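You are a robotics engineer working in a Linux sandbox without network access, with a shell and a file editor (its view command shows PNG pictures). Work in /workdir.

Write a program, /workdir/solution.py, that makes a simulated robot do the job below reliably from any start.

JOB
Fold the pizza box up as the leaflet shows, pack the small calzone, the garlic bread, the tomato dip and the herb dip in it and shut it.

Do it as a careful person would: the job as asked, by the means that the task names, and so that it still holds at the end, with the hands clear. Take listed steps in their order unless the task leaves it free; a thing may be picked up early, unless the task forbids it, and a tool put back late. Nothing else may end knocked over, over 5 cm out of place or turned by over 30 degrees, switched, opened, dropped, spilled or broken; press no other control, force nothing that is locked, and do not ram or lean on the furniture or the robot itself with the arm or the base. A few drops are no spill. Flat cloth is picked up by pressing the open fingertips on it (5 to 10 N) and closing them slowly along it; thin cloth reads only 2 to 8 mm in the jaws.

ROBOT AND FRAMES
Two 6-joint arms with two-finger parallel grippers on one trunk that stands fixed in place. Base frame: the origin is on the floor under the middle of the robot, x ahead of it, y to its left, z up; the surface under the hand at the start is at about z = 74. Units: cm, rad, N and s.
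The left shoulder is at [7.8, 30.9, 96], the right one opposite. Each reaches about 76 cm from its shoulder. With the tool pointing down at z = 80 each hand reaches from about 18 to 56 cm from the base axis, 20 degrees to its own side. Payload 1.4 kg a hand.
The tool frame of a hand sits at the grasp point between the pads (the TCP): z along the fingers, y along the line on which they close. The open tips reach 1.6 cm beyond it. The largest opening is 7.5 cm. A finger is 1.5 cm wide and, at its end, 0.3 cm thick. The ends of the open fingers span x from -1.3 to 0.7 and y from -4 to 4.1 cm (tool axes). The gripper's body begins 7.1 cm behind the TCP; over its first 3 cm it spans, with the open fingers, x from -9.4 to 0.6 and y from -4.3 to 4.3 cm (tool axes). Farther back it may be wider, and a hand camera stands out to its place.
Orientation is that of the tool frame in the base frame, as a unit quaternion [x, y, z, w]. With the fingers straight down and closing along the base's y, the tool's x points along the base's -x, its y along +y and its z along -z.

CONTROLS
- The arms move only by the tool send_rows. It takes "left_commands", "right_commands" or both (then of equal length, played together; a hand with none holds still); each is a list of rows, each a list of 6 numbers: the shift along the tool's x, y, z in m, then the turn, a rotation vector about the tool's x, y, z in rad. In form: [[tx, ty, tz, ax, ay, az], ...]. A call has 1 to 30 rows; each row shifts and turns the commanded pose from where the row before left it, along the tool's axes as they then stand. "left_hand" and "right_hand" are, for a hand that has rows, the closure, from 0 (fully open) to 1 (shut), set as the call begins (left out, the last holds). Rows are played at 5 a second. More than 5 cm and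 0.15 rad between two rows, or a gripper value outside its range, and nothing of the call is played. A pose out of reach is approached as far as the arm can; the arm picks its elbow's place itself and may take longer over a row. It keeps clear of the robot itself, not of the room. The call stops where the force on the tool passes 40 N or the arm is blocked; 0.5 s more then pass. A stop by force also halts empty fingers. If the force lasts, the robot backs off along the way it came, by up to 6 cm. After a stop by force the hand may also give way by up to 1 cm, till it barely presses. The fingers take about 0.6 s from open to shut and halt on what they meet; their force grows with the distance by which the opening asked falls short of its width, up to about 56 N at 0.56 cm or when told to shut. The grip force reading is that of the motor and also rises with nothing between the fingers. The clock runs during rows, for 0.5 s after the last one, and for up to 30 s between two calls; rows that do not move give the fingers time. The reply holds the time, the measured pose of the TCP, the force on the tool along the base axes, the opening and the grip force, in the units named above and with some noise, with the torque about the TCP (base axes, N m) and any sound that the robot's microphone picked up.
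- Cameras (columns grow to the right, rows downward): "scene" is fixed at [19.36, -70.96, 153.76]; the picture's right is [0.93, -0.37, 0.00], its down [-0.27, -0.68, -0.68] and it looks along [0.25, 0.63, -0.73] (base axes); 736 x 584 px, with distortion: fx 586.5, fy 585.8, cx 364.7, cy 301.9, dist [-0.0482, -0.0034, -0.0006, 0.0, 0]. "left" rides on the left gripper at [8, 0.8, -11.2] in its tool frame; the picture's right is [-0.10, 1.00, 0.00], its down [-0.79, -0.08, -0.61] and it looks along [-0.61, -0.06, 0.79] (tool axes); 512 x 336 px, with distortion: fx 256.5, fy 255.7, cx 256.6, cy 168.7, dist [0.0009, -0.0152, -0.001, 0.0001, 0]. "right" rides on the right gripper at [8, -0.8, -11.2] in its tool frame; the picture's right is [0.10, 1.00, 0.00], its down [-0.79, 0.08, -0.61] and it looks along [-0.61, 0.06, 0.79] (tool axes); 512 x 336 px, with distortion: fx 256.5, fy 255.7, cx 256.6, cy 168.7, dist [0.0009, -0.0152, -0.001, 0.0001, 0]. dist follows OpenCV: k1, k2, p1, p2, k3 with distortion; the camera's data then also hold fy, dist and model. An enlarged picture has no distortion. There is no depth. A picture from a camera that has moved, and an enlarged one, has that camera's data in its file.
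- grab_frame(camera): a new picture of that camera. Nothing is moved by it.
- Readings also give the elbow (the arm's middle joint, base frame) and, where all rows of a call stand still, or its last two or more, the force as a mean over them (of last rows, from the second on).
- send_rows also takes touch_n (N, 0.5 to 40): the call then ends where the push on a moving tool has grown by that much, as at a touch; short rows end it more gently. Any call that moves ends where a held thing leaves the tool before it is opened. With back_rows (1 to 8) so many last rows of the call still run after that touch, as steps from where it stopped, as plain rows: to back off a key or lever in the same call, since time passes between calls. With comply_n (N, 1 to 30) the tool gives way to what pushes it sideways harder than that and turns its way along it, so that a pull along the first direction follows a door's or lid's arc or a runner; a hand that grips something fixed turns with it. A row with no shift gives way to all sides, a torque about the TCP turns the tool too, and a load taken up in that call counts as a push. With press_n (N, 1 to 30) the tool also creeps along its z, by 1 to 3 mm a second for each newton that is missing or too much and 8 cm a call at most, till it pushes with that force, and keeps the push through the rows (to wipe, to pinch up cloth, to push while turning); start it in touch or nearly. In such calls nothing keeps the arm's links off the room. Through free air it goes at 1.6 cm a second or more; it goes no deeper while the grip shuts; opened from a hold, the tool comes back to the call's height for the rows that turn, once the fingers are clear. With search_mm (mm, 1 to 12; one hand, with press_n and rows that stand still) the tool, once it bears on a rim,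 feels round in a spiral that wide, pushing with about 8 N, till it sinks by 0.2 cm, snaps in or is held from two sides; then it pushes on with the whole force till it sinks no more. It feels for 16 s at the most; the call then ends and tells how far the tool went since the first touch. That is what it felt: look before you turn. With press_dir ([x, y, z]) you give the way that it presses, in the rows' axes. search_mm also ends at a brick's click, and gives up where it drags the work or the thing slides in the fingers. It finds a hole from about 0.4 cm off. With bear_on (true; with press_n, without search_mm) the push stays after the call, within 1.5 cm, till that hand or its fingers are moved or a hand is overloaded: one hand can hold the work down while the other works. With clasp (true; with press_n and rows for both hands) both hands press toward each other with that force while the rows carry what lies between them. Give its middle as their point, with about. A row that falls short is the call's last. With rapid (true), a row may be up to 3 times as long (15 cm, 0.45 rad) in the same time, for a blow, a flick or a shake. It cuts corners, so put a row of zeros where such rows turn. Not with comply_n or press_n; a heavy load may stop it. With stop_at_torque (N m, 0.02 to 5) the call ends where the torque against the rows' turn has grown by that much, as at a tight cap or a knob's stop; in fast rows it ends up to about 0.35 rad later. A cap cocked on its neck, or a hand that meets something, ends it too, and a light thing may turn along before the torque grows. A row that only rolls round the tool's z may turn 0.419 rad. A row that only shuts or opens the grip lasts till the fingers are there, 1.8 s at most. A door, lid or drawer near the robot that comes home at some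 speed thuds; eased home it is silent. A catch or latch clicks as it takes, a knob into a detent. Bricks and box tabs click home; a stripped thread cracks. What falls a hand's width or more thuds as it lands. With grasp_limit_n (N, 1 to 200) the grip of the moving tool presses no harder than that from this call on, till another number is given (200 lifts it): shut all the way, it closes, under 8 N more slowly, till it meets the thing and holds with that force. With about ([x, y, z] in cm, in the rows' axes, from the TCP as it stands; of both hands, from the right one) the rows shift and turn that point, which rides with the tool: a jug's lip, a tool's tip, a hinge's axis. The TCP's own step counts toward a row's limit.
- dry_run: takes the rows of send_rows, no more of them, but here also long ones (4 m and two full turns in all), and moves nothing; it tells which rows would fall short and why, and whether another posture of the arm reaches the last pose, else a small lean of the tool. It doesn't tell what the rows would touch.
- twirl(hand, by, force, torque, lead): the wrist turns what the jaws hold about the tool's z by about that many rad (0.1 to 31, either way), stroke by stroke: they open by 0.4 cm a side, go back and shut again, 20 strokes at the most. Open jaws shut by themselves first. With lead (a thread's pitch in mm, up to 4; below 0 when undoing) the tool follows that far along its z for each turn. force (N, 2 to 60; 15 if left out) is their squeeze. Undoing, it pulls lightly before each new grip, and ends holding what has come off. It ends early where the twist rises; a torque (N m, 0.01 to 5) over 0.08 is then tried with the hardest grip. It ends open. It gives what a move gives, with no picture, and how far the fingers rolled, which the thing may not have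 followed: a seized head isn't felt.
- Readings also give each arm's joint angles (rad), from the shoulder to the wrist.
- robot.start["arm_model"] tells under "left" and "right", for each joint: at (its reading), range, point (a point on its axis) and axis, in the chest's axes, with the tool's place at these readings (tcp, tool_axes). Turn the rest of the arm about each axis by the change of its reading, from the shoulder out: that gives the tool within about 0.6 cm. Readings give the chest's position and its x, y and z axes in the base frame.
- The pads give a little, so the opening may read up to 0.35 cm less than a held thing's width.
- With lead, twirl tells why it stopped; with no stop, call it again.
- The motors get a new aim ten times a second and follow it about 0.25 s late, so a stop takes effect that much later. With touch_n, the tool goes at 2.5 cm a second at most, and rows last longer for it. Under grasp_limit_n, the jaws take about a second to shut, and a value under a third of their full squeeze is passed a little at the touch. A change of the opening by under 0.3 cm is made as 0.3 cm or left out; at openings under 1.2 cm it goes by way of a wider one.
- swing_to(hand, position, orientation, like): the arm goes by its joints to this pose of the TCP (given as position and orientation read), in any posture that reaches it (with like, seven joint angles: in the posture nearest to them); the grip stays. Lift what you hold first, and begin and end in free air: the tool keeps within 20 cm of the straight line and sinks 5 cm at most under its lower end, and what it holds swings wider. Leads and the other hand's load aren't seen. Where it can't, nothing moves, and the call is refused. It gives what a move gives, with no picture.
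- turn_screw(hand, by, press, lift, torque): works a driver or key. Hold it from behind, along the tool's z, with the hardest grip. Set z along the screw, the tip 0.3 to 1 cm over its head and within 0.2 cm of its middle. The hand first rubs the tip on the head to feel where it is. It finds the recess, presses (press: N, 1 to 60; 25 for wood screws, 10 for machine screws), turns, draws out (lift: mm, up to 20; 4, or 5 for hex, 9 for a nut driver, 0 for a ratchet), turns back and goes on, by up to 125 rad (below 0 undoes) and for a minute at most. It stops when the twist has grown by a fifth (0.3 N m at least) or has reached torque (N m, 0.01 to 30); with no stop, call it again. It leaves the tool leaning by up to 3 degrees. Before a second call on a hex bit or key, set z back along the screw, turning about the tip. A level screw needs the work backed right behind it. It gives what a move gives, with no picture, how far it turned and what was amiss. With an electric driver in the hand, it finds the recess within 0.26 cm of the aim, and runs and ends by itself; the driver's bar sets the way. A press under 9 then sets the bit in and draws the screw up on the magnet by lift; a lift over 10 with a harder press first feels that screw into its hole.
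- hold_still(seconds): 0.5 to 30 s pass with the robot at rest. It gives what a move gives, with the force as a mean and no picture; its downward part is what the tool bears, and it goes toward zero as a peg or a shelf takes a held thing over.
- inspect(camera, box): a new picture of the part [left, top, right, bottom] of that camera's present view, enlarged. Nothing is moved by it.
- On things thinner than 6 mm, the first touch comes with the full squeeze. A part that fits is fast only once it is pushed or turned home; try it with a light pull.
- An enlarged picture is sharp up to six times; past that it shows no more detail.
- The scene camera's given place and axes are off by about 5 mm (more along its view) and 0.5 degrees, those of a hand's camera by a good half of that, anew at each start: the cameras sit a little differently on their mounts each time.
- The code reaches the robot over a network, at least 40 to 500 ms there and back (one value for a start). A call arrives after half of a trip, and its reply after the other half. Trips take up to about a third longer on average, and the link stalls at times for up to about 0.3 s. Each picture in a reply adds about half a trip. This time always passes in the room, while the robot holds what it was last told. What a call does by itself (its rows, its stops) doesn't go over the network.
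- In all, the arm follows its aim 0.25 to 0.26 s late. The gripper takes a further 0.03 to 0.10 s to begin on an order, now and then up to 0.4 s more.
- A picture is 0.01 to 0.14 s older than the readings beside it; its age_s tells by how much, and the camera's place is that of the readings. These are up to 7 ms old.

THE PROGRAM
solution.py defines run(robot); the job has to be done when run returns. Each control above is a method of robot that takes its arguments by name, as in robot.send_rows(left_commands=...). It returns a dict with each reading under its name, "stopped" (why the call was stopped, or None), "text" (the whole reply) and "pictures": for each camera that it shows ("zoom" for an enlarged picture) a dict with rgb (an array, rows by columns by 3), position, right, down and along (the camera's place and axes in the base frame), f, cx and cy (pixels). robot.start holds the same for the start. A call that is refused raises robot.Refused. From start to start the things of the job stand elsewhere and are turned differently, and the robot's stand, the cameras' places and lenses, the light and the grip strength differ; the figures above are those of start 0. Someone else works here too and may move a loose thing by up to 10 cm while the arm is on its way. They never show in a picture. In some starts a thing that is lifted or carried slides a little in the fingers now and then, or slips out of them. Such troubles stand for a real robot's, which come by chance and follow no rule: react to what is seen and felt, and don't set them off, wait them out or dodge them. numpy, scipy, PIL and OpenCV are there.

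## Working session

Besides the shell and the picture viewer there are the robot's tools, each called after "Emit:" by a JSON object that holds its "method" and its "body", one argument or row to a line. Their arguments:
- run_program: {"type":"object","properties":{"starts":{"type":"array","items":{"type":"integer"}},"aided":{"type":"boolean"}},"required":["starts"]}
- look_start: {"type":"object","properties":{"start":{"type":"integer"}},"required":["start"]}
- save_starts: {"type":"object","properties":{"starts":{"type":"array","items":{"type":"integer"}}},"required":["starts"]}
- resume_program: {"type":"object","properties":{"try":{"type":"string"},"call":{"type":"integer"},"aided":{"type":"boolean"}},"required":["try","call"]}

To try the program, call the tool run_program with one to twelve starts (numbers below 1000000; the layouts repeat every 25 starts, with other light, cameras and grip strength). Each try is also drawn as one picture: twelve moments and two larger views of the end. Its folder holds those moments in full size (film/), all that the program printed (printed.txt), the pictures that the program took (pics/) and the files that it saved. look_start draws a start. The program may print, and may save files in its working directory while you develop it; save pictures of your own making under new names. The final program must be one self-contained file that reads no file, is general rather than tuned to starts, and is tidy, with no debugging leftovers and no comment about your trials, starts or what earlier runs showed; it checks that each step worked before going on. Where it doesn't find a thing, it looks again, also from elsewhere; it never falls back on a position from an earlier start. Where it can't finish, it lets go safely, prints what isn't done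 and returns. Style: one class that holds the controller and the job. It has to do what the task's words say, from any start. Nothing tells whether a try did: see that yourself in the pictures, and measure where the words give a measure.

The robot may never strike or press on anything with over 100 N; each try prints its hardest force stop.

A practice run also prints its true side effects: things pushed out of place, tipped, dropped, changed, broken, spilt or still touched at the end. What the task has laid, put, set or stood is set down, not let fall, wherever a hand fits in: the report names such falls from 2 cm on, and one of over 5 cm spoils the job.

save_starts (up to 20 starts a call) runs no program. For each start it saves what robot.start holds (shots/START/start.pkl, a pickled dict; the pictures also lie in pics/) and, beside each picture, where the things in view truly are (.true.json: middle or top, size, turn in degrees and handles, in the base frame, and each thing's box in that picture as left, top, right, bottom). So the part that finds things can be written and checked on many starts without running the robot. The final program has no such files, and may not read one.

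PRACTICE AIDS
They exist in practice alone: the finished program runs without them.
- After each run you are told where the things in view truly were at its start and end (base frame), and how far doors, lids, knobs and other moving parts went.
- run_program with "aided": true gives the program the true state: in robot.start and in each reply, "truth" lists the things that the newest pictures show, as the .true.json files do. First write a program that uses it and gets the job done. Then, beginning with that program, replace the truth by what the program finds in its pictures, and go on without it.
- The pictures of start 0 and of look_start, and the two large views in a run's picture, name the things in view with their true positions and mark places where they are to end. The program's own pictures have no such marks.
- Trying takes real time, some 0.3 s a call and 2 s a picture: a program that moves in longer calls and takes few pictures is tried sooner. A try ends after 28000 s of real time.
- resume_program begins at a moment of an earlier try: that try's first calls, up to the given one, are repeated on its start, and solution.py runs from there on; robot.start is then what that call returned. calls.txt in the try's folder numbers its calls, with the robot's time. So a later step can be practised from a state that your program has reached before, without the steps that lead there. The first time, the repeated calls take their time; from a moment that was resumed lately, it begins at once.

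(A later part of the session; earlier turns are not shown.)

```bash
cd /workdir && cat src/e_steps.py dev/dev.py dev/build.py
```

```text
    # ------------------------------------------------------------ ways of holding and folding

    def hinge(self, name):
        """The frame of a panel's crease, in the frame of the box."""
        return panel_poses(np.eye(4), self.folds)[PANELS[name].parent] @ PANELS[name].hinge

    @staticmethod
    def press_options(points):
        """Both open fingertips set down on the card."""
        return [option([shift(x, y, z + .55 * abs(sin(lean))) @ turn(UP, yaw) @ finger_pose(0, lean=lean)
                        for z in (3, CARD)], OPEN, lean ** 2 / 1500)
                for (x, y), yaw, lean in itertools.product(points, range(0, 360, 30), range(-36, 37, 12))]

    def raise_options(self):
        """One finger takes the front end of the blank up by its edge, and the hand closes on it."""
        hinge, length = self.hinge('front'), 10.22
        options = []
        for along, lean, last, roll in itertools.product((-1.5, 1.5), range(-20, 21, 10), (0, 10), (0, 180)):
            low = .55 * abs(sin(lean)) * UP
            outside = vec(along, -length - .6, 0) + low
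            way = [outside + 5 * UP, outside] + [polar(along, a, length) + low for a in LIFT]
            poses = [finger_pose(p, 15, lean, roll, GAP) for p in way]
            poses += [finger_pose(polar(along, 75, 7), 12, lean, roll, GAP),
                      finger_pose(polar(along, 90 - last, 3), last, lean, roll, GAP - 2),
                      finger_pose(polar(along, 90 - last, 3), last, lean, roll)]
            options.append(option(hinge @ poses, GAP, lean ** 2 / 300 + (10 - last) / 10))
        return options

    def crease_options(self, name, places, lift=0, end=143):
        """A panel is taken by its faces and turned about its crease, with the blank tipped by lift."""
        hinge, length, angle = self.hinge(name), PANELS[name].length, self.folds.get(name, 0)
        edge = apply(np.linalg.inv(hinge) @ self.tipped(name, lift) @ hinge, polar(0, angle, length))
        options = []
        for along, tilt, lean, roll in itertools.product(
                places, range(0, 41, 10), range(-45, 46, 15), (0, 180)):
            askew = 90 - tilt - angle - lift
            if -10 < askew < 50 and (tilt or not lift):
                aside = 2.6 * sin(askew) / cos(askew)
                around = finger_pose(edge + along * EX, tilt, lean, roll, aside)
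                around = shift(0, 3 * sin(tilt), -3 * cos(tilt)) @ around
                held = finger_pose(polar(along, 90 - tilt, length - 2.6), tilt, lean, roll)
                turned = [turn(EX, 90 - tilt - a) @ held for a in np.linspace(90 - tilt, end, 4)]
                free = turn(EX, 90 - tilt - max(.6 * end, 90 - tilt)) @ held
                options.append(option(hinge @ [around @ shift(0, 0, -4.5 / cos(lean)), around, *turned, free, free @ shift(0, 0, -4.5 / cos(lean))],
                                      4.0, (askew / 35) ** 2 + (lean / 40) ** 2, tilt=tilt, lean=lean, along=along, lift=lift))
        return options

    def overbend_options(self, name, places):
        """A panel that stands half up is taken by its faces and turned to its crease's end."""
        hinge, angle = self.hinge(name), self.folds[name]
        edge = polar(0, angle, PANELS[name].length)
        options = []
        for along, lean, roll in itertools.product(places, range(-40, 41, 10), (0, 180)):
            around = finger_pose(vec(along, .7 * edge[1], 1.2), 0, lean, roll)
            held = finger_pose(vec(along, 0, 2), 0, lean, roll)
            turned = [turn(EX, 90 - a) @ held for a in (90, 118, 146, 118, 90)]
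            way = [shift(0, 0, 5) @ around, around, *turned, shift(0, 0, 5) @ held]
            options.append(option(hinge @ way, 1.0, (lean / 40) ** 2 + along ** 2 / 200, lean=lean, along=along))
        return options

    def overbend(self, name, work):
        hand = work.hand
        self.travel(hand, work.poses[0], OPEN)
        self.follow(hand, work.poses[1])
        self.settle(hand, .3)
        self.note('around', hand)
        self.grip(hand, 0, rows=3)
        self.note('shut', hand)
        self.follow(hand, work.poses[2:5], -3 * UP)
        self.note('over', hand)
        self.follow(hand, work.poses[5:7], 0)
        self.grip(hand, 4)
        self.follow(hand, work.poses[7])
        self.note('free', hand)

    def tipped(self, name, angle):
        """The move, in the frame of the box, that lifts a side or wing over the opposite edge."""
        way = np.sign(PANELS[name].hinge[0, 3])
        low = polar(0, self.folds.get('left side' if way > 0 else 'right side', 0) - angle, 4.87)
        return shift(0, 0, max(0, -low[2])) @ turn(EY, -way * angle, (-9.65 * way, 0, 0))

    def flatten_options(self):
        """Shut fingers lay the front down again and keep it there."""
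        hinge = self.hinge('front')
        way = ((80, 12), (68, 8.3), (45, 8.3), (22, 8.3), (1, 8.3))
        return [option([hinge @ finger_pose(polar(along, a, r), tilt * (1 - a / 80), lean, roll) for a, r in way],
                       cost=(tilt ** 2 + lean ** 2) / 2000)
                for along, tilt, lean, roll in itertools.product(
                    (-7, 0, 7), (0, 18, 36), (-32, -16, 0, 16, 32), (0, 180, -30, 30, 150, 210))]

    def ear_options(self, name):
        """One finger keeps the wall beside an ear down, the other sweeps the ear into the box."""
        x, y, _ = self.hinge(name)[:3, 3]
        frame, away = shift(x, y, 0) @ turn(UP, 90 * np.sign(x)), np.sign(x * y)
        options = []
        for tilt, lean, roll in itertools.product((0, -8, -16), range(-40, 41, 10), (0, 180)):
            overhang = max(0, 47 * (away * cos(roll) < 0) - away * lean)
            if overhang < 20:
                lead, low = .55 + 4 * sin(overhang), CARD + .55 * abs(sin(lean)) + (y > 0)
                way = [((3.3, -2.3, z), OPEN) for z in (6, 0)] + [((3.3, 1.7, 0), NIP)]
                way += [((3.3 * cos(a), 3.3 * sin(a), .8), OPEN) for a in EAR_ARC]
                way += [((1.2, 3.3, 6), OPEN)]
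                poses = [finger_pose(vec(away * (x + lead), y, z + low - width * sin(tilt)),
                                     tilt, lean, roll, width) for (x, y, z), width in way]
                options.append(option(frame @ poses, OPEN, (tilt ** 2 + overhang ** 2 / 2) / 200 + lean ** 2 / 2000, tilt=tilt, lean=lean, roll=roll))
        return options

    def roll_options(self):
        """One finger rolls the inner wall over the ears while the other backs the front wall."""
        hinge = self.hinge('front')
        options = []
        for along, lean, roll in itertools.product((-2, 0, 2), range(-30, 31, 10), (0, 180)):
            options.append(option([hinge @ finger_pose(vec(along, y, z), tilt, lean, roll, -width)
                                   for y, z, tilt, width, _, _ in ROLL], ROLL[0][3], lean ** 2 / 500))
        return options

    def choose(self, what, holds, works):
        cost, hold, work = self.best_pair(holds, works)
        if cost > 25:
            raise RuntimeError('the arms cannot get at ' + what)
        return hold, work

    def press(self, way, newtons=22):
        self.travel(way.hand, way.poses[0], way.width)
        self.follow(way.hand, way.poses[1], pace=.7)
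        self.push(way.hand, -newtons * UP)

    def lift_off(self, way):
        self.push(way.hand, 0)
        self.follow(way.hand, shift(0, 0, 3) @ self.goal(way.hand))

    # ------------------------------------------------------------ the steps

    def raise_front(self):
        hand = self.front_hand
        points = itertools.product((-3, 0, 3), (0, 4))
        hold, work = self.choose(
            'the front wall',
            self.rate(self.rear_hand, self.press_options(points), self.solids(), self.box),
            self.rate(hand, self.raise_options(), self.solids(FRONT), self.box))
        self.rest(hand)
        self.press(hold)
        inward = self.box[:3, 1]
        over, planted, at_edge = work.poses[:3]
        for attempt in range(4):
            self.travel(hand, over, work.width)
            self.follow(hand, shift(0, 0, .9) @ planted)
            self.settle(hand)
            for loosening in (True, False):
                self.follow(hand, planted, -3 * UP, pace=.3)
                self.follow(hand, at_edge, 5 * inward - 3 * UP, pace=.15)
                if loosening:
                    self.call('grab_frame', camera=hand)
                    self.follow(hand, [shift(0, 0, z) @ at_edge for z in (1.6, .6)], 5 * inward, pace=.5)
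                    self.follow(hand, shift(0, 0, .6) @ planted, 0, pace=.3)
            self.follow(hand, work.poses[3:6], 5 * inward, pace=.8)
            self.note('lifted', hand)
            self.follow(hand, work.poses[6:-1], 2 * inward)
            self.note('upright', hand)
            if self.grip(hand, 0, rows=3) > .1:
                break
            self.push(hand, 0)
            self.folds['front'] = 20
        else:
            raise RuntimeError('the front wall does not come up')
        self.folds['front'] = np.degrees(np.arccos(work.poses[-1, :3, 2] @ inward))
        self.follow(hand, work.poses[-1], 0)
        self.lift_off(hold)
        self.note('pinched', hand)
        self.rest(hold.hand)

    def carry(self, hand, target):
        """Slides the box, which the hand holds by a wall, to another place."""
        grasp = np.linalg.inv(self.box) @ self.pose(hand)
        self.follow(hand, target @ grasp, 0, pace=1)
        self.settle(hand, .3)
        self.box = target

    def let_go(self, hand, rise):
        self.release(hand)
        self.follow(hand, self.goal(hand) @ shift(0, 0, -rise))

    def crease(self, name, work):
        hand, other = work.hand, OTHER[work.hand]
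        if work.lift:
            grasp = np.linalg.inv(self.box) @ self.goal(other)
            tips = self.box @ np.array([self.tipped(name, a) for a in np.linspace(0, work.lift, 12)])
            self.together({other: tips @ grasp})
            self.settle(other, .3)
            self.note('tipped', other, name)
            box, self.box = self.box, tips[-1]
        self.travel(hand, work.poses[0], OPEN)
        if work.lift:
            self.box = box
        self.follow(hand, work.poses[1])
        self.settle(hand, .3)
        self.call('grab_frame', camera=hand)
        self.note('around', hand, name)
        self.grip(hand, 0, rows=3)
        self.note('shut', hand, name)
        if work.lift:
            step = difference(tips[-1] @ np.linalg.inv(self.box) @ work.poses[2], work.poses[1])
            way = [nudge(tip @ np.linalg.inv(self.box) @ work.poses[2], step * share ** 4)
                   for tip, share in zip(tips, np.linspace(0, 1, len(tips)))]
            self.together({other: tips[::-1] @ grasp, hand: way[::-1]})
        else:
            self.follow(hand, work.poses[2])
        self.note('down', hand, name)
        self.follow(hand, work.poses[3:6], 0 if work.lift else -4 * UP)
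        self.note('over', hand, name)
        self.follow(hand, [work.poses[4], work.poses[3], work.poses[6]], 0)
        self.release(hand)
        self.follow(hand, work.poses[7])
        self.note('free', hand, name)

    def fold_ear(self, name, hand, seconds=2):
        wall = FRONT if 'front' in name else ('back',)
        works = self.rate(hand, self.ear_options(name), self.solids((name, *wall)), self.box)
        cost, work = self.best_beside(works, self.body(OTHER[hand]))
        self.P(name, len(works), cost, work.tilt, work.lean, work.roll)
        self.travel(hand, work.poses[0], OPEN)
        self.follow(hand, shift(1.5 * UP) @ work.poses[1])
        self.settle(hand, .3)
        if 'front' in name:
            self.follow(hand, work.poses[1], -8 * UP, pace=.7)
            self.follow(hand, work.poses[2], width=NIP, pace=3)
            self.note('nipped', hand)
        self.follow(hand, work.poses[3:-2], 0, OPEN, pace=1.2)
        self.settle(hand, .4)
        self.call('hold_still', seconds=seconds)
        self.call('grab_frame', camera=hand)
        self.note('ear', hand)
        self.follow(hand, work.poses[-2:])
        self.folds[name] = 75

    def roll_front(self):
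        hand = self.front_hand
        points = itertools.product((-4, 0, 4), (1, 5))
        hold, work = self.choose(
            'the inner wall',
            self.rate(self.rear_hand, self.press_options(points), self.solids(), self.box),
            self.rate(hand, self.roll_options(), self.solids(FRONT + ('left front ear', 'right front ear')), self.box))
        self.press(hold)
        self.travel(hand, work.poses[0], work.width)
        forces = [self.box[:3, :3] @ (0, y, z) for *_, y, z in ROLL]
        for width, rows in itertools.groupby(range(1, len(ROLL)), lambda k: ROLL[k][3]):
            rows = list(rows)
            self.follow(hand, work.poses[rows], [forces[k] for k in rows], width, pace=1)
            self.note('roll', hand)
            self.call('grab_frame', camera=hand)
        self.grip(hand, 0, 6, grasp_limit_n=25)
        self.note('squeezed', hand)
        self.lift_off(hold)


import pickle, base64, time, traceback
np.set_printoptions(precision=2, suppress=True, linewidth=200)
TRUE_NAME = {'front wall': 'front', 'wall top': 'top', 'inner wall': 'inner', 'back wall': 'back', 'lid flap': 'flap',
             'left lid wing': 'left wing', 'right lid wing': 'right wing'}
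def short(n): return ''.join(w[0] for w in n.split()) if ' ' in n else n[:2]
SENT = []
class Dev(Job):
    def __init__(s, robot):
        s.f = open('log.txt', 'w'); s.pics = []; s.truth = {}; s.marks = {}; s.calls = 0; s.shown = {}; s.done = []
        if STATE:
            s.__dict__.update(pickle.loads(base64.b64decode(STATE))); s.robot = robot; s.shown = {}
        else:
            Job.__init__(s, robot); s.keys = set(robot.start); s.take(robot.start)
            s.scene = {k: v for k, v in robot.start['pictures']['scene'].items() if k != 'rgb'}
    def P(s, *a): print(*a, file=s.f, flush=True)
    def take(s, r):
        for t in r.get('truth', []):
            n = t['name'].replace('pizza box ', ''); s.truth[TRUE_NAME.get(n, n)] = dict(t, t=s.calls)
        if 'truth' in r: s.tt = s.calls
    def call(s, control, **a):
        r = Job.call(s, control, **a); s.calls += 1; s.take(r)
        if r.get('pictures'): s.pics.append((s.calls, r['pictures'], {h: s.joints(h) for h in HANDS}, dict(s.truth)))
        if control != 'dry_run':
            for k in r:
                if k not in s.keys and not any(w in k for w in ('allow a turn', 'mean force', 'taken', 'times')): s.P('!!', s.calls, k, r[k])
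        elif 'fall short' in r['text']: s.P('DRY', r['text'][:400])
        return r
    def mark(s, name):
        s.done.append(name)
        s.marks[name] = pickle.dumps({k: v for k, v in s.__dict__.items() if k not in ('f', 'pics', 'marks', 'robot')})
        s.P('== %s: call %d, %.0f s' % (name, s.calls, s.reading['time_s']))
    def note(s, tag, hand=None, panel=None):
        out = [tag]
        if hand:
            B = np.linalg.inv(s.box); p = apply(B @ s.pose(hand), TIP * UP); g = apply(B @ s.goal(hand), TIP * UP)
            out += [hand[0], p.round(1), 'e', (p - g).round(1), 'F', (B[:3, :3] @ s.reading[hand + '_wrist_force']).round(0), 'w%.2f' % s.reading[hand + '_grip_width']]
        if panel in s.truth: out.append('z%.1f' % (s.truth[panel]['centre'][2] - 74))
        for n, t in s.truth.items():
            v = '%.0f' % (t['now'] + .01) if 'now' in t else '%s/%.0f/%.0f' % (t['centre'], t['yaw'], t['tilt']) if n == 'pizza box' else '0'
            v = '0' if v == '-0' else v
            if s.shown.get(n, '0') != v: out.append('%s=%s' % (short(n), v)); s.shown[n] = v
        s.P(*[' '.join(str(o).split()) for o in out])
    def send(s, aims, **k):
        Job.send(s, aims, **k)
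        for h in aims: a = s.arms[h]; SENT.append((s.calls, h, [f.name for f in traceback.extract_stack()[-4:-1]], np.array(aims[h]), a.goal, a.lead, a.trim, a.force, s.joints(h), s.reading[h + '_wrist_force'], s.reading[h + '_grip_width']))
    def travel(s, hand, *a, **k):
        Job.travel(s, hand, *a, **k); e = 1000 * (s.joints(hand) - s.arms[hand].goal)
        if abs(e).max() > 25: s.P('travel miss', hand, e.round())
    def choose(s, what, holds, works):
        t = time.time(); h, w = Job.choose(s, what, holds, works)
        s.P('plan', what, len(holds), len(works), 'hold %.1f work %.1f crowd %.2f' % (h.cost, w.cost, crowding(h.body, w.body)))
        return h, w
    def zoom(s, P=(0, 0, 3), size=40):
        p = s.scene; d = apply(s.box, P) - p['position']; z = d @ p['along']
        u = p['f'] * (d @ p['right']) / z + p['cx']; v = p['f'] * (d @ p['down']) / z + p['cy']; w = p['f'] * size / z / 2
        s.call('inspect', camera='scene', box=[int(max(0, u - w)), int(max(0, v - w * .8)), int(min(736, u + w)), int(min(584, v + w * .8))])
    def true_box(s):
        t = s.truth; c = np.array(t['pizza box']['centre']); now = t['pizza box']['t']
        L = {'left side': (-9.65, 0), 'right side': (9.65, 0), 'front': (0, -10.18), 'back': (0, 10.17)}
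        z = sum(complex(*(np.array(t[n]['pivot']) - c)[:2]) * complex(*v).conjugate() for n, v in L.items() if n in t and t[n]['t'] == now)
        return on_table(c[0], c[1], np.degrees(np.angle(z + 100 * np.exp(1j * np.radians(t['pizza box']['yaw'])))))
    def cheat(s, pic=True):
        if pic: s.call('grab_frame', camera='scene')
        s.box = s.true_box()
        for n in PANELS:
            if n in s.truth and s.truth[n]['t'] == s.tt: s.folds[n] = s.truth[n]['now']
        if s.truth['lid']['t'] == s.tt != s.truth['back']['t']:
            d = apply(np.linalg.inv(s.box), [s.truth['lid']['centre'], s.truth['lid']['pivot']]); s.folds['back'] = np.degrees(np.arctan2(*(d[0] - d[1])[:0:-1])) - s.folds['lid']
    def use_cal(s, CAL):
        for h in HANDS:
            a = s.arms[h]; x = np.array(CAL[h])
            refs = [EX, UP, a.point[2] - a.point[1], a.point[3] - a.point[2], a.axis[3], a.axis[4]]
            for i in range(6):
                ax = a.axis[i]; u = unit(refs[i] - ax * (ax @ refs[i])); F = np.array([u, np.cross(ax, u), ax]).T
                a.flaws[i] = shift(F @ x[6 * i:6 * i + 3]) @ spin(F @ x[6 * i + 3:6 * i + 6], a.point[i])
            a.sag = x[36:40]
def run(robot):
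    s = Dev(robot)
    try:
        for step in STEPS:
            if step.__name__ not in s.done: step(s); s.mark(step.__name__)
    except Exception:
        s.P(traceback.format_exc()[-900:]); s.call('grab_frame', camera='scene'); s.note('end')
    finally:
        pickle.dump(SENT, open('sent.pkl', 'wb')); pickle.dump(s.marks, open('marks.pkl', 'wb')); pickle.dump(s.pics, open('pics.pkl', 'wb'))
# usage: build.py exp.py [run mark]
import sys,glob,pickle,base64
src=''.join(open(f).read() for f in sorted(glob.glob('/workdir/src/[a-y]_*.py')))
state=''
if len(sys.argv)>2:
    d=glob.glob('/workdir/runs/%s*'%sys.argv[2])[0];m=pickle.load(open(d+'/marks.pkl','rb'))[sys.argv[3]]
    state=base64.b64encode(m).decode();print(d,'call',pickle.loads(m)['calls'])
open('/workdir/solution.py','w').write(src+'\nSTATE=%r\n'%state+open('/workdir/dev/dev.py').read()+open('/workdir/dev/cal_0.py').readline()+open(sys.argv[1]).read())
```

```bash
cd /workdir && for f in x4 x6 x7 x8; do echo "#### $f"; cat dev/$f.py; done; echo '#### x9 (handle)'; sed -n 1,22p dev/x9.py; echo '#### x10'; cat dev/x10.py
```

```text
#### x4
def begin(s):
    s.use_cal(CAL); s.cheat(False); s.front_hand, s.rear_hand = 'right', 'left'; s.table_edge = 25.5
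    s.things['leaflet'] = block(on_table(64.4, -7, -3) @ turn(EY, 20), (0, -22, 0), (3, 22, 35))
    for n, size in (('tomato dip', (2.5, 2.5, 3)), ('herb dip', (2.5, 2.5, 3)), ('small calzone', (5.2, 2.7, 4)), ('garlic bread', (5.2, 2.3, 3.4))):
        t = s.truth[n]; s.things[n] = block(on_table(*t['centre'][:2], t['yaw']), (-size[0], -size[1], 0), size)
    s.rest('left'); s.rest('right')
def front(s):
    s.raise_front(); s.cheat()
    s.carry('right', on_table(39, -9, 10)); s.cheat(); s.note('carried', 'right')
def sides(s):
    for name, lift in (('right side', 40), ('left side', 20)):
        ways = s.rate('left', s.crease_options(name, (-5, 0, 5), lift, 80), s.solids(PANELS), s.box)
        cost, w = s.best_beside(ways, s.body('right')); s.P('---', name, len(ways), cost, w.along, w.tilt, w.lean)
        s.crease(name, w); s.folds[name] = 50; s.rest('left'); s.cheat(); s.note('seen')
def flat(s):
    s.let_go('right', 9); s.cheat(); s.note('let go')
    hold = s.rate('right', s.flatten_options(), s.solids(FRONT), s.box)[0]
    s.travel(hold.hand, hold.poses[0], 0); s.follow(hold.hand, hold.poses[1:], pace=1.2); s.push('right', -8 * UP); s.note('flat', 'right')
    s.lift_off(hold); s.folds['front'] = 15; s.rest('right'); s.cheat(); s.note('seen')
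def over(s):
    for name in ('right side', 'left side'):
        ways = sorted([w for h in HANDS for w in s.rate(h, s.crease_options(name, (-5, 0, 5)), s.solids([n for n in PANELS if n.startswith(name[:4])]), s.box)], key=lambda w: w.cost)
        w = ways[0]; s.P('---', name, len(ways), w.hand, w.cost, w.along, w.tilt, w.lean)
        s.crease(name, w); s.folds[name] = 83; s.rest(w.hand); s.cheat(); s.note('seen')
STEPS = [begin, front, sides, flat, over]
#### x6
def side(s, name, to):
    hand = 'left'
    ways = s.rate(hand, s.overbend_options(name, (-6, -3, 0) if name[0] == 'l' else (0, 3, 6)), s.solids([n for n in PANELS if n.startswith(name[:4])]), s.box)
    work = ways[0]; s.P('---', name, len(ways), work.cost, work.along, work.lean)
    s.travel(hand, work.poses[0], OPEN)
    s.follow(hand, work.poses[1])
    s.settle(hand, .3)
    s.grip(hand, 0, rows=3)
    s.note('shut', hand)
    s.follow(hand, work.poses[2:5], -3 * UP)
    s.call('hold_still', seconds=15)
    s.note('over', hand)
    s.follow(hand, work.poses[5:7], 0)
    if to is not None: s.carry(hand, to)
    s.push(hand, -8 * UP); s.cheat(); s.note('held', hand)
    s.fold_ear(name.replace('side', 'front ear'), 'right')
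    s.release(hand, 4); s.follow(hand, shift(5 * UP) @ s.goal(hand)); s.rest('right'); s.rest('left'); s.cheat(); s.note('seen')
def over1(s):
    t = s.truth['serving board']; s.things['board'] = block(on_table(*t['centre'][:2], t['yaw']), (-5.8, -13.5, 0), (5.8, 13.5, 1))
    side(s, 'left side', on_table(39, -3, 22))
def over2(s): side(s, 'right side', None)
def ears(s):
    names = ('left back ear', 'right back ear')
    hold, work = s.choose('ears', s.rate('right', s.press_options([(0, -4)]), s.solids(), s.box), s.rate('left', s.ear_options(names[0]), s.solids((names[0], 'back')), s.box))
    s.press(hold)
    for n in names: s.fold_ear(n, 'left')
    s.lift_off(hold); s.rest('left'); s.rest('right'); s.zoom(); s.cheat(False); s.note('seen')
def front2(s):
    hand = 'right'
    hold, work = s.choose('the front wall', s.rate('left', s.press_options(itertools.product((-2, 0, 2), (1, 4))), s.solids(), s.box), s.rate(hand, s.raise_options(), s.solids(FRONT + ('left front ear', 'right front ear')), s.box))
    s.press(hold); inward = s.box[:3, 1]
    over, planted, at_edge = work.poses[:3]
    s.travel(hand, shift(-1.5 * inward) @ over, work.width)
    s.follow(hand, shift(-1.5 * inward + .5 * UP) @ planted); s.settle(hand)
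    s.follow(hand, shift(.5 * UP + .5 * inward) @ at_edge, 5 * inward, pace=.5)
    s.follow(hand, work.poses[3:6], 5 * inward, pace=.8); s.note('lifted', hand)
    s.follow(hand, work.poses[6:-1], 2 * inward); s.note('upright', hand)
    s.grip(hand, 0, rows=3); s.follow(hand, work.poses[-1], 0)
    H = s.box @ s.hinge('front')
    s.follow(hand, H @ turn(EX, -14) @ np.linalg.inv(H) @ work.poses[-1]); s.call('hold_still', seconds=5); s.note('pinched', hand)
    s.let_go(hand, 9); s.zoom(); s.cheat(False); s.note('seen')
def roll(s):
    hand = 'right'
    cost, work = s.best_beside(s.rate(hand, s.roll_options(), s.solids(FRONT + ('left front ear', 'right front ear')), s.box), s.body('left')); s.P(cost)
    s.travel(hand, work.poses[0], work.width)
    forces = [s.box[:3, :3] @ (0, y, z) for *_, y, z in ROLL]
    for rows in ([1, 2, 3, 4], [5], [6], [7], [8], [9], [10], [11]):
        s.follow(hand, work.poses[rows], [forces[k] for k in rows], ROLL[rows[0]][3], pace=1)
        s.note('roll', hand)
        s.call('grab_frame', camera=hand)
    s.grip(hand, 0, 6, grasp_limit_n=25)
    s.note('squeezed', hand); s.call('grab_frame', camera=hand)
    s.let_go('right', 6); s.rest('right'); s.zoom(); s.cheat(False); s.note('seen')
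STEPS = [over1, over2, ears, front2, roll]
#### x7
R2 = ((-4.5, 12, 20, 5.5, 0, 0), (-4, 8.2, 20, 5.5, 0, 0), (-2.7, 8.2, 20, 5.5, 1, 0), (.8, 8.2, 20, 5.5, 2, -.5), (3.3, 6.8, 15, 5.5, 3, -1.5), (4, 5.1, 10, 5.5, 1.6, -4), (3.8, 2.9, 5, 5.5, .7, -6),
      (3.7, 2.4, 3, 4.2, .7, -5), (3.1, 1.6, 0, 3.3, .7, -4), (2.2, 1.0, 0, 2.3, 1, -2))
def roll2(s):
    hand = 'right'
    H = s.box @ s.hinge('front'); roll = 180 if (np.linalg.inv(H) @ s.goal(hand))[0, 0] > 0 else 0
    poses = np.array([H @ finger_pose(vec(1.5, y, z), tilt, 0, roll, -width) for y, z, tilt, width, _, _ in R2])
    s.travel(hand, poses[0], 5.5)
    forces = [s.box[:3, :3] @ (0, y, z) for *_, y, z in R2]
    for rows in ([1, 2, 3, 4, 5], [6], [7], [8], [9]):
        s.follow(hand, poses[rows], [forces[k] for k in rows], R2[rows[0]][3], pace=1, grasp_limit_n=200)
        s.note('roll', hand)
    s.follow(hand, H @ finger_pose(vec(1.5, .4, 1), 0, 0, roll), 0, 0); s.note('squeezed', hand)
    s.grip(hand, 0, 6)
    s.note('squeezed', hand); s.call('grab_frame', camera=hand)
    if s.reading['right_grip_width'] > 1.2:
        s.push(hand, 8 * UP); s.note('up', hand)
    s.push(hand, -10 * UP); s.note('down', hand)
    s.let_go('right', 8); s.call('grab_frame', camera=hand); s.rest('right'); s.cheat(); s.note('seen')
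STEPS = [roll2]
#### x8
def peek(s, hand, target, direction, dist, half=60):
    opts = []
    for yaw, lean in itertools.product(range(0, 360, 20), range(-60, 61, 15)):
        R = turn(UP, yaw) @ finger_pose(0, lean=lean); R[:3, 3] = 0
        d = R[:3, :3] @ unit(vec(-.4, 0, .9))
        opts.append(option([shift(target - dist * d - R[:3, :3] @ (8, 0, -11.2)) @ R], OPEN, 30 * (1 - d @ unit(direction))))
    cost, w = s.best_beside(s.rate(hand, opts, s.solids(), s.box), s.body(OTHER[hand]))
    s.travel(hand, w.poses[0], OPEN); s.call('grab_frame', camera=hand)
    s.call('inspect', camera=hand, box=[256 - half, int(108 - half * .66), 256 + half, int(108 + half * .66)])

def seat3(s):
    hand = 'right'
    def ang(tag): s.P(tag, [s.truth[n]['now'] for n in FRONT], s.reading['right_grip_width'], s.reading['right_finger_force'])
    s.cheat()
    H = s.box @ s.hinge('front'); free = s.solids(FRONT + ('left front ear', 'right front ear'))
    pin = [option([H @ finger_pose(vec(0, .4, z), 0, lean, roll) for z in (7, 1.6, .5)], 3, lean ** 2 / 200) for roll in (0, 180) for lean in range(-20, 21, 10)]
    w = s.rate(hand, pin, free)[0]
    for f in (8, 13):
        s.travel(hand, w.poses[0], 3); s.follow(hand, w.poses[1]); s.settle(hand); s.note('around', hand)
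        s.grip(hand, 0, 8, grasp_limit_n=f); ang('pinched')
        for g in (12, 20, 26, 32):
            s.push(hand, -g * UP); s.note('press %d' % g, hand); ang('')
        s.release(hand, 3); ang('open'); s.follow(hand, w.poses[0])
    opts = [option([H @ shift(0, .6, z) @ turn(UP, yaw) @ finger_pose(0, lean=lean) for z in (8, 5.3)], OPEN, lean ** 2 / 500) for yaw in (90, 270) for lean in (-20, -10, 0, 10, 20)]
    w = s.rate(hand, opts, free)[0]
    s.travel(hand, w.poses[0], OPEN); s.follow(hand, shift(.7 * UP) @ w.poses[1]); s.settle(hand)
    s.follow(hand, w.poses[1], pace=.5)
    for f in (10, 18, 25, 32):
        s.push(hand, -f * UP); s.note('press %d' % f, hand); ang('')
    s.lift_off(w); ang('off')
STEPS = [seat3]
#### x9 (handle)
LID = ('back', 'lid', 'flap', 'left wing', 'right wing')
def tipped(s, name, angle):
    hinge = PANELS[name].hinge
    move = turn(hinge[:3, 0], -angle, 10 * np.sign(angle) * hinge[:3, 1])
    poses = panel_poses(move, s.folds)
    lowest = min(apply(poses[n], p.corners)[:, 2].min() for n, p in PANELS.items() if n != name)
    return shift(0, 0, max(0, CARD / 2 - lowest)) @ move
def crease_options(s, name, places, lift, drop, end):
    hinge, length = s.hinge(name), PANELS[name].length
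    up, down = [np.linalg.inv(hinge) @ tipped(s, name, a) @ hinge for a in (lift, -drop)]
    edge = apply(up, polar(0, 0, length)); options = []
    for along, tilt, lean, roll in itertools.product(places, range(0, 41, 10), range(-30, 31, 15), (0, 180)):
        askew = 90 - tilt - lift
        if askew < 50:
            around = shift(0, 3 * sin(tilt), -3 * cos(tilt)) @ finger_pose(edge + along * EX, tilt, lean, roll, 2.6 * sin(askew) / cos(askew))
            held = finger_pose(vec(along, 0, length - 2.4), 0, lean, roll)
            away = shift(0, 0, -4.5 / cos(lean)); free = turn(EX, 90 - max(.6 * end, 90 - tilt)) @ held
            options.append(option(hinge @ [around @ away, around, turn(EX, tilt) @ held, down @ turn(EX, 90 - end) @ held, free, free @ away], 4., (askew / 35) ** 2 + (lean / 40) ** 2 + (drop / 30) ** 2, tilt=tilt, lean=lean, along=along, lift=lift, drop=drop, held=held))
    return options
def crease(s, name, places, end, hold):
    hand, other = 'left', 'right'; grasp = np.linalg.inv(s.box) @ s.goal(other); best = (np.inf,)
    for lift, drop in itertools.product((12, 20) if name == 'flap' else (20, 30, 40), (0,) if name == 'flap' else (0, 15, 30, 45)):
#### x10
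LID = ('back', 'lid', 'flap', 'left wing', 'right wing')
def tipped(s, name, angle):
    hinge = PANELS[name].hinge
    move = turn(hinge[:3, 0], -angle, 10 * np.sign(angle) * hinge[:3, 1])
    poses = panel_poses(move, s.folds)
    lowest = min(apply(poses[n], p.corners)[:, 2].min() for n, p in PANELS.items() if n != name)
    return shift(0, 0, max(0, CARD / 2 - lowest)) @ move
def sweep_options(s, name, angle, rise=0):
    face = s.hinge(name) @ turn(EX, -angle); normal = face[:3, 2]; options = []
    x, z, radius = FINGER_BALLS.T
    for tilt, lean, roll in itertools.product(range(-30, 31, 15), range(-30, 31, 15), range(0, 360, 30)):
        pose = finger_pose(vec(0, 0, 1.9), tilt, lean, roll)
        middles = apply(pose, np.c_[x, .8 * radius * np.sign(pose[:3, 1] @ normal), z])
        ahead = np.where(middles[:, 2] < 5.2, middles @ normal + radius, 0); k = ahead.argmax()
        if ahead[k] < 1.7:
            place = apply(face, (0, -3.7, -CARD / 2)) - radius[k] * normal - middles[k]
            options.append(option([shift(*place[:2], rise) @ pose], cost=ahead[k] ** 2 / 3 + (tilt ** 2 + lean ** 2) / 3000))
    return options
def sweep(s, name, end, hand='left'):
    stages = []; other = s.body(OTHER[hand]); start = s.folds.get(name, 0) - 25
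    for a in np.linspace(start, end, 6):
        ways = s.rate(hand, sweep_options(s, name, a), s.solids((name,)), s.box)
        for w in ways: w.cost += tightness_cost(crowding(w.body, other))
        stages.append(ways)
    cost, way = s.best_chain(stages); s.P(name, [len(w) for w in stages], cost)
    s.travel(hand, shift(5 * UP) @ way[0], 0); s.follow(hand, way[:-1]); s.follow(hand, way[-1], pace=.7); s.settle(hand, .2)
    s.call('grab_frame', camera=hand); s.note('over', hand); s.call('hold_still', seconds=10)
    s.follow(hand, [*way[-2:-6:-1], shift(5 * UP) @ way[-5]]); s.call('grab_frame', camera=hand); s.note('free', hand); s.folds[name] = 90
def back_ears(s):
    s.carry('right', on_table(39, -3, 20)); s.push('right', -8 * UP); s.cheat()
    for name in ('left back ear', 'right back ear'): sweep(s, name, 158)
    s.rest('left'); s.carry('right', on_table(40, -13, 24)); s.cheat()
def lift_options(s):
    options = []
    for tip, askew, bent, along, lean, roll in itertools.product((18, 26), (15, 30), (0, -20), (-4, 0, 4), range(-30, 31, 15), (0, 180)):
        held = finger_pose(vec(along, 0, .8), 0, lean, roll)
        way = ((tip, -5, 0, askew), (0, 30, 6, 10), (0, 52, 15, bent / 2), (0, 75, 25, bent), (0, 40, 6, 0))
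        poses = [tipped(s, 'flap', t) @ lid_frame(b, l) @ turn(EX, 90 - f) @ held for t, b, l, f in way]
        around = poses[0] @ shift(0, -2 * sin(askew) * cos(roll), 0); away = shift(0, 0, -5.5 / cos(lean))
        options.append(option([around @ away, around, *poses, poses[-1] @ away], 4., (askew / 35) ** 2 + (lean / 40) ** 2 - bent / 100, tip=tip, info=(tip, askew, bent, along, lean)))
    return options
def lid_up(s):
    s.carry('right', on_table(43, -17, 19)); s.cheat()
    hand, other = 'left', 'right'; grasp = np.linalg.inv(s.box) @ s.goal(other); s.folds.update(back=0, lid=0, flap=0)
    cost, w = s.best_beside(s.rate(hand, lift_options(s), s.solids(PANELS), s.box), s.body(other)); s.P(cost, w.info)
    shares = np.linspace(0, 1, 10); tips = s.box @ np.array([tipped(s, 'flap', w.tip * k) for k in shares])
    s.together({other: tips @ grasp}); s.settle(other, .3)
    box, s.box = s.box, tips[-1] @ turn(EX, -3, (0, -10, 0)); s.travel(hand, w.poses[0], OPEN); s.box = box
    s.follow(hand, w.poses[1]); s.settle(hand, .3); s.zoom((0, 30, 14), 25); s.note('around', hand, 'flap')
    s.grip(hand, 0, rows=3, grasp_limit_n=200); s.note('shut', hand, 'flap')
    step = difference(w.poses[1], w.poses[3])
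    s.together({other: tips[::-1] @ grasp, hand: [nudge(w.poses[1], step * k) for k in shares]}); s.push(other, -10 * UP); s.call('grab_frame', camera=other); s.note('down', hand)
    s.follow(hand, w.poses[4:6], [s.box[:3, :3] @ vec(0, cos(a), sin(a)) * 2 for a in (65, 95)]); s.call('hold_still', seconds=5); s.zoom((0, 8, 12), 45); s.note('up', hand)
    s.follow(hand, w.poses[[4, 6]], 0); s.release(hand); s.follow(hand, w.poses[7]); s.folds.update(back=38, lid=5); s.cheat(); s.note('seen')
def wing_options(s, name):
    hinge = s.hinge(name); way = np.sign(hinge[0, 3]); options = []
    for lean in (90, 75, 60):
        held = finger_pose(vec(3.0 * way, 0, 2.3), 0, way * lean, 90 + 90 * way)
        turned = [turn(EX, 90 - a) @ held for a in (0, 50, 100, 150, 90)]; away = shift(0, 0, -5.5)
        options.append(option(hinge @ [turned[0] @ away, *turned, turned[-1] @ away], 1., abs(75 - lean) / 100, lean=lean))
    return options
def wings(s):
    hand = 'left'; s.folds['back'] = 20
    for name in ('right wing', 'left wing'):
        if name[0] == 'l':
            s.rest(hand); s.carry('right', on_table(44, -20, 17)); s.cheat(); flat = s.box; grasp = np.linalg.inv(flat) @ s.goal('right')
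            s.box = flat @ tipped(s, 'flap', 12); s.follow('right', s.box @ grasp, -8 * UP, pace=1)
        cost, w = s.best_beside(s.rate(hand, wing_options(s, name), s.solids(PANELS), s.box), s.body('right')); s.P(name, cost, w.lean)
        s.travel(hand, w.poses[0], OPEN); s.follow(hand, w.poses[1]); s.settle(hand, .3); s.call('grab_frame', camera=hand); s.note('around', hand)
        s.grip(hand, 0, rows=3); s.note('shut', hand)
        s.follow(hand, w.poses[2:5]); s.settle(hand, .3); s.call('grab_frame', camera=hand); s.note('over', hand); s.call('hold_still', seconds=12)
        s.follow(hand, w.poses[5]); s.release(hand, 4); s.follow(hand, w.poses[6]); s.folds[name] = 85
        if name[0] == 'l': s.follow('right', flat @ grasp, pace=1); s.box = flat
        s.cheat(); s.note('free', hand)
    s.rest(hand); s.carry('right', on_table(40, -12, 13)); s.cheat()
def flap_options(s):
    options = []; back, lid = s.folds['back'], s.folds['lid']
    for askew, low, along, lean, roll in itertools.product((0, 20), (0, 10, 20), (-3, 0, 3), range(-30, 31, 15), (0, 180)):
        held = finger_pose(vec(along, 0, 1.7), 0, lean, roll)
        poses = [lid_frame(b, l) @ turn(EX, 90 - f) @ held for b, l, f in ((back, lid, askew), ((back + low) / 2, 0, 60), (low, 0, 112), (low + 10, 0, 65), (40, 4, 60), (25, 2, 60))]
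        around = poses[0] @ shift(0, -2.5 * sin(askew) * cos(roll), 0); away = shift(0, 0, -4.5 / cos(lean))
        options.append(option([around @ away, around, *poses[1:], poses[-1] @ away], 4., (askew / 35) ** 2 + (lean / 40) ** 2 - low / 100, info=(askew, low, along, lean)))
    return options
def flap2(s):
    hand = 'left'
    cost, w = s.best_beside(s.rate(hand, flap_options(s), s.solids(PANELS), s.box), s.body('right')); s.P(cost, w.info)
    s.travel(hand, w.poses[0], OPEN); s.follow(hand, w.poses[1]); s.settle(hand, .3); s.call('grab_frame', camera=hand); s.note('around', hand)
    s.grip(hand, 0, rows=3); s.note('shut', hand)
    s.follow(hand, w.poses[2:4]); s.settle(hand, .3); s.call('hold_still', seconds=5); s.call('grab_frame', camera='scene'); s.note('over', hand)
    s.follow(hand, w.poses[4:7]); s.release(hand); s.follow(hand, w.poses[7]); s.cheat(); s.note('seen')
def lid_frame(back, lid): return panel_poses(np.eye(4), {'back': back, 'lid': lid})['lid'] @ PANELS['flap'].hinge
def poke_options(point, normal, least):
    options = []
    for tilt, lean, roll in itertools.product(range(-100, 101, 20), range(-60, 61, 20), range(0, 360, 30)):
        pose = finger_pose(point, tilt, lean, roll); into = pose[:3, 2] @ normal
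        if into > sin(least): options.append(option([pose], cost=.5 * (1 - into)))
    return options
LID_WAY = ((24, 30, 4.5, 60, 0, 1), (38, 36, 9, 58, 0, 1), (52, 42, 13, 52, 0, 2), (72, 42, 14.5, 45, 0, 3), (86, 40, 14.5, 40, 0, 3), (88, 40, 14, 28, 0, 3), (90, 42, 14, 28, 6.3, 3), (90, 54, 14, 32, 6.3, 3), (90, 64, 14, 36, 6.3, 3), (90, 78, 14, 26, 6.3, 0), (90, 90, 14, 18, 6.3, 0))
def push_options(s):
    edge = lid_frame(s.folds['back'], s.folds['lid'])[:3, 3]
    way = [(edge + (0, y, -4.5), 60, 0) for y in (3, -3.5)] + [(apply(lid_frame(b, l), (0, u, -.3)), t, w) for b, l, u, t, w, _ in LID_WAY]
    return [option([finger_pose(p, -t, lean, roll, w) for p, t, w in way], cost=lean ** 2 / 1000) for lean in range(-30, 31, 10) for roll in (0, 180)]
def cradle_options(s, flap):
    options = []
    for lean, roll in itertools.product(range(-20, 21, 10), (0, 180)):
        poses, widths = [], []
        for lid, f in ((66, flap), (66, (flap + 105) / 2), (66, 105), (73, 105), (80, 105)):
            F = lid_frame(88, lid); a, b = apply(F, polar(0, f - 3, 2.6)), apply(F, (0, 3.6, -CARD / 2))
            w = np.linalg.norm(b - a); widths.append(w)
            poses.append(finger_pose(a, np.degrees(np.arctan2(*(b - a)[:0:-1])), lean, roll, w))
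        options.append(option([poses[0] @ shift(0, 0, -6), *poses], 5., lean ** 2 / 200, widths=widths))
    return options
def shut1(s):
    if s.folds['flap'] < 30: s.folds['flap'] = 57
    b0, l0 = s.folds['back'], s.folds['lid']; s.P(s.folds)
    s.cr = s.rate('right', cradle_options(s, s.folds['flap']), s.solids(PANELS), s.box)[0]
    w = s.rate('left', push_options(s), s.solids(LID), s.box)[0]; s.way = w.poses; s.P(w.cost, s.cr.cost)
    s.release('right', 3); s.follow('right', shift(1.1 * UP) @ s.goal('right')); s.settle('right'); s.grip('right', 0, 3)
    s.travel('left', s.way[0], 0); s.push('right', -10 * UP); Y = s.box[:3, 1]
    for rows in ([1, 2, 3, 4], [5, 6], [7], [8], [9], [10]):
        if rows == [7]:
            H = s.box @ s.hinge('front'); g = np.linalg.inv(H) @ s.goal('right'); roll = 180 * (g[1, 1] < 0); lean = np.degrees(np.arcsin(-g[0, 2]))
            s.call('hold_still', seconds=5); s.release('right', 1.5); s.note('open', 'right')
            s.follow('right', [H @ finger_pose(vec(g[0, 3], -.2, 2.6), tilt, lean, roll, 4) for tilt in (5, 25, 48)], 2 * Y, 4, pace=1.5); s.zoom((0, 0, 8), 45); s.note('fork', 'right')
        s.follow('left', s.way[rows], [-LID_WAY[k - 2][5] * (Y + UP * (k > 6)) for k in rows], LID_WAY[rows[-1] - 2][4], pace=1.2); s.call('grab_frame', camera='right'); s.note('shut', 'left')
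    s.follow('right', s.goal('right') @ shift(0, 0, -5), 0); s.cheat(); s.note('seen')
def shut2(s):
    assert s.truth['lid']['now'] > 40 or s.calls < 790
    s.folds.update(back=90, lid=64); w = s.rate('right', cradle_options(s, s.folds['flap']), s.solids(PANELS), s.box)[0]; Y = s.box[:3, 1]
    s.travel('right', w.poses[0], w.widths[0]); s.follow('right', w.poses[1], pace=.8); s.settle('right', .3); s.zoom((0, 0, 6), 32); s.note('cradle', 'right'); s.note('', 'left')
    for k in (1, 2): s.follow('right', w.poses[k + 1], 3 * Y - 2 * UP, w.widths[k]); s.zoom((0, 0, 6), 32); s.note('fold', 'right')
    s.follow('right', w.poses[4], pace=.8); s.note('low', 'right'); s.follow('right', w.poses[5], pace=.5); s.zoom((0, 0, 6), 32); s.note('in', 'right')
def shut3(s):
    assert s.truth['flap']['now'] > 80 or s.calls < 790
    Y = s.box[:3, 1]
    s.follow('left', s.way[11], -10 * UP - 3 * Y, pace=.8); s.note('keeps', 'left')
    s.release('right', 6); s.follow('right', s.goal('right') @ shift(0, 0, -5)); s.zoom((0, 0, 6), 32); s.note('free', 'right')
    w = s.rate('right', [option([shift(0, -7, z) @ turn(UP, yaw) @ finger_pose(0, lean=lean) for z in (12, 5.2)], OPEN, lean ** 2 / 500) for yaw in range(0, 360, 30) for lean in (-20, 0, 20)], s.solids(PANELS), s.box)
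    w = s.best_beside(w, s.body('left'))[1]; w.width = 0
    s.press(w, 18); s.zoom((0, 0, 6), 32); s.note('home', 'right'); s.push('left', 0); s.follow('left', s.goal('left') @ shift(0, 0, -6)); s.call('hold_still', seconds=5); s.note('home', 'right')
    s.lift_off(w); s.folds.update(lid=90, flap=90); s.rest('right'); s.zoom((0, 0, 5), 32); s.note('off'); s.call('hold_still', seconds=30); s.zoom((0, 0, 5), 32); s.note('later')
STEPS = [back_ears, lid_up, wings, flap2, shut1, shut2, shut3]
```

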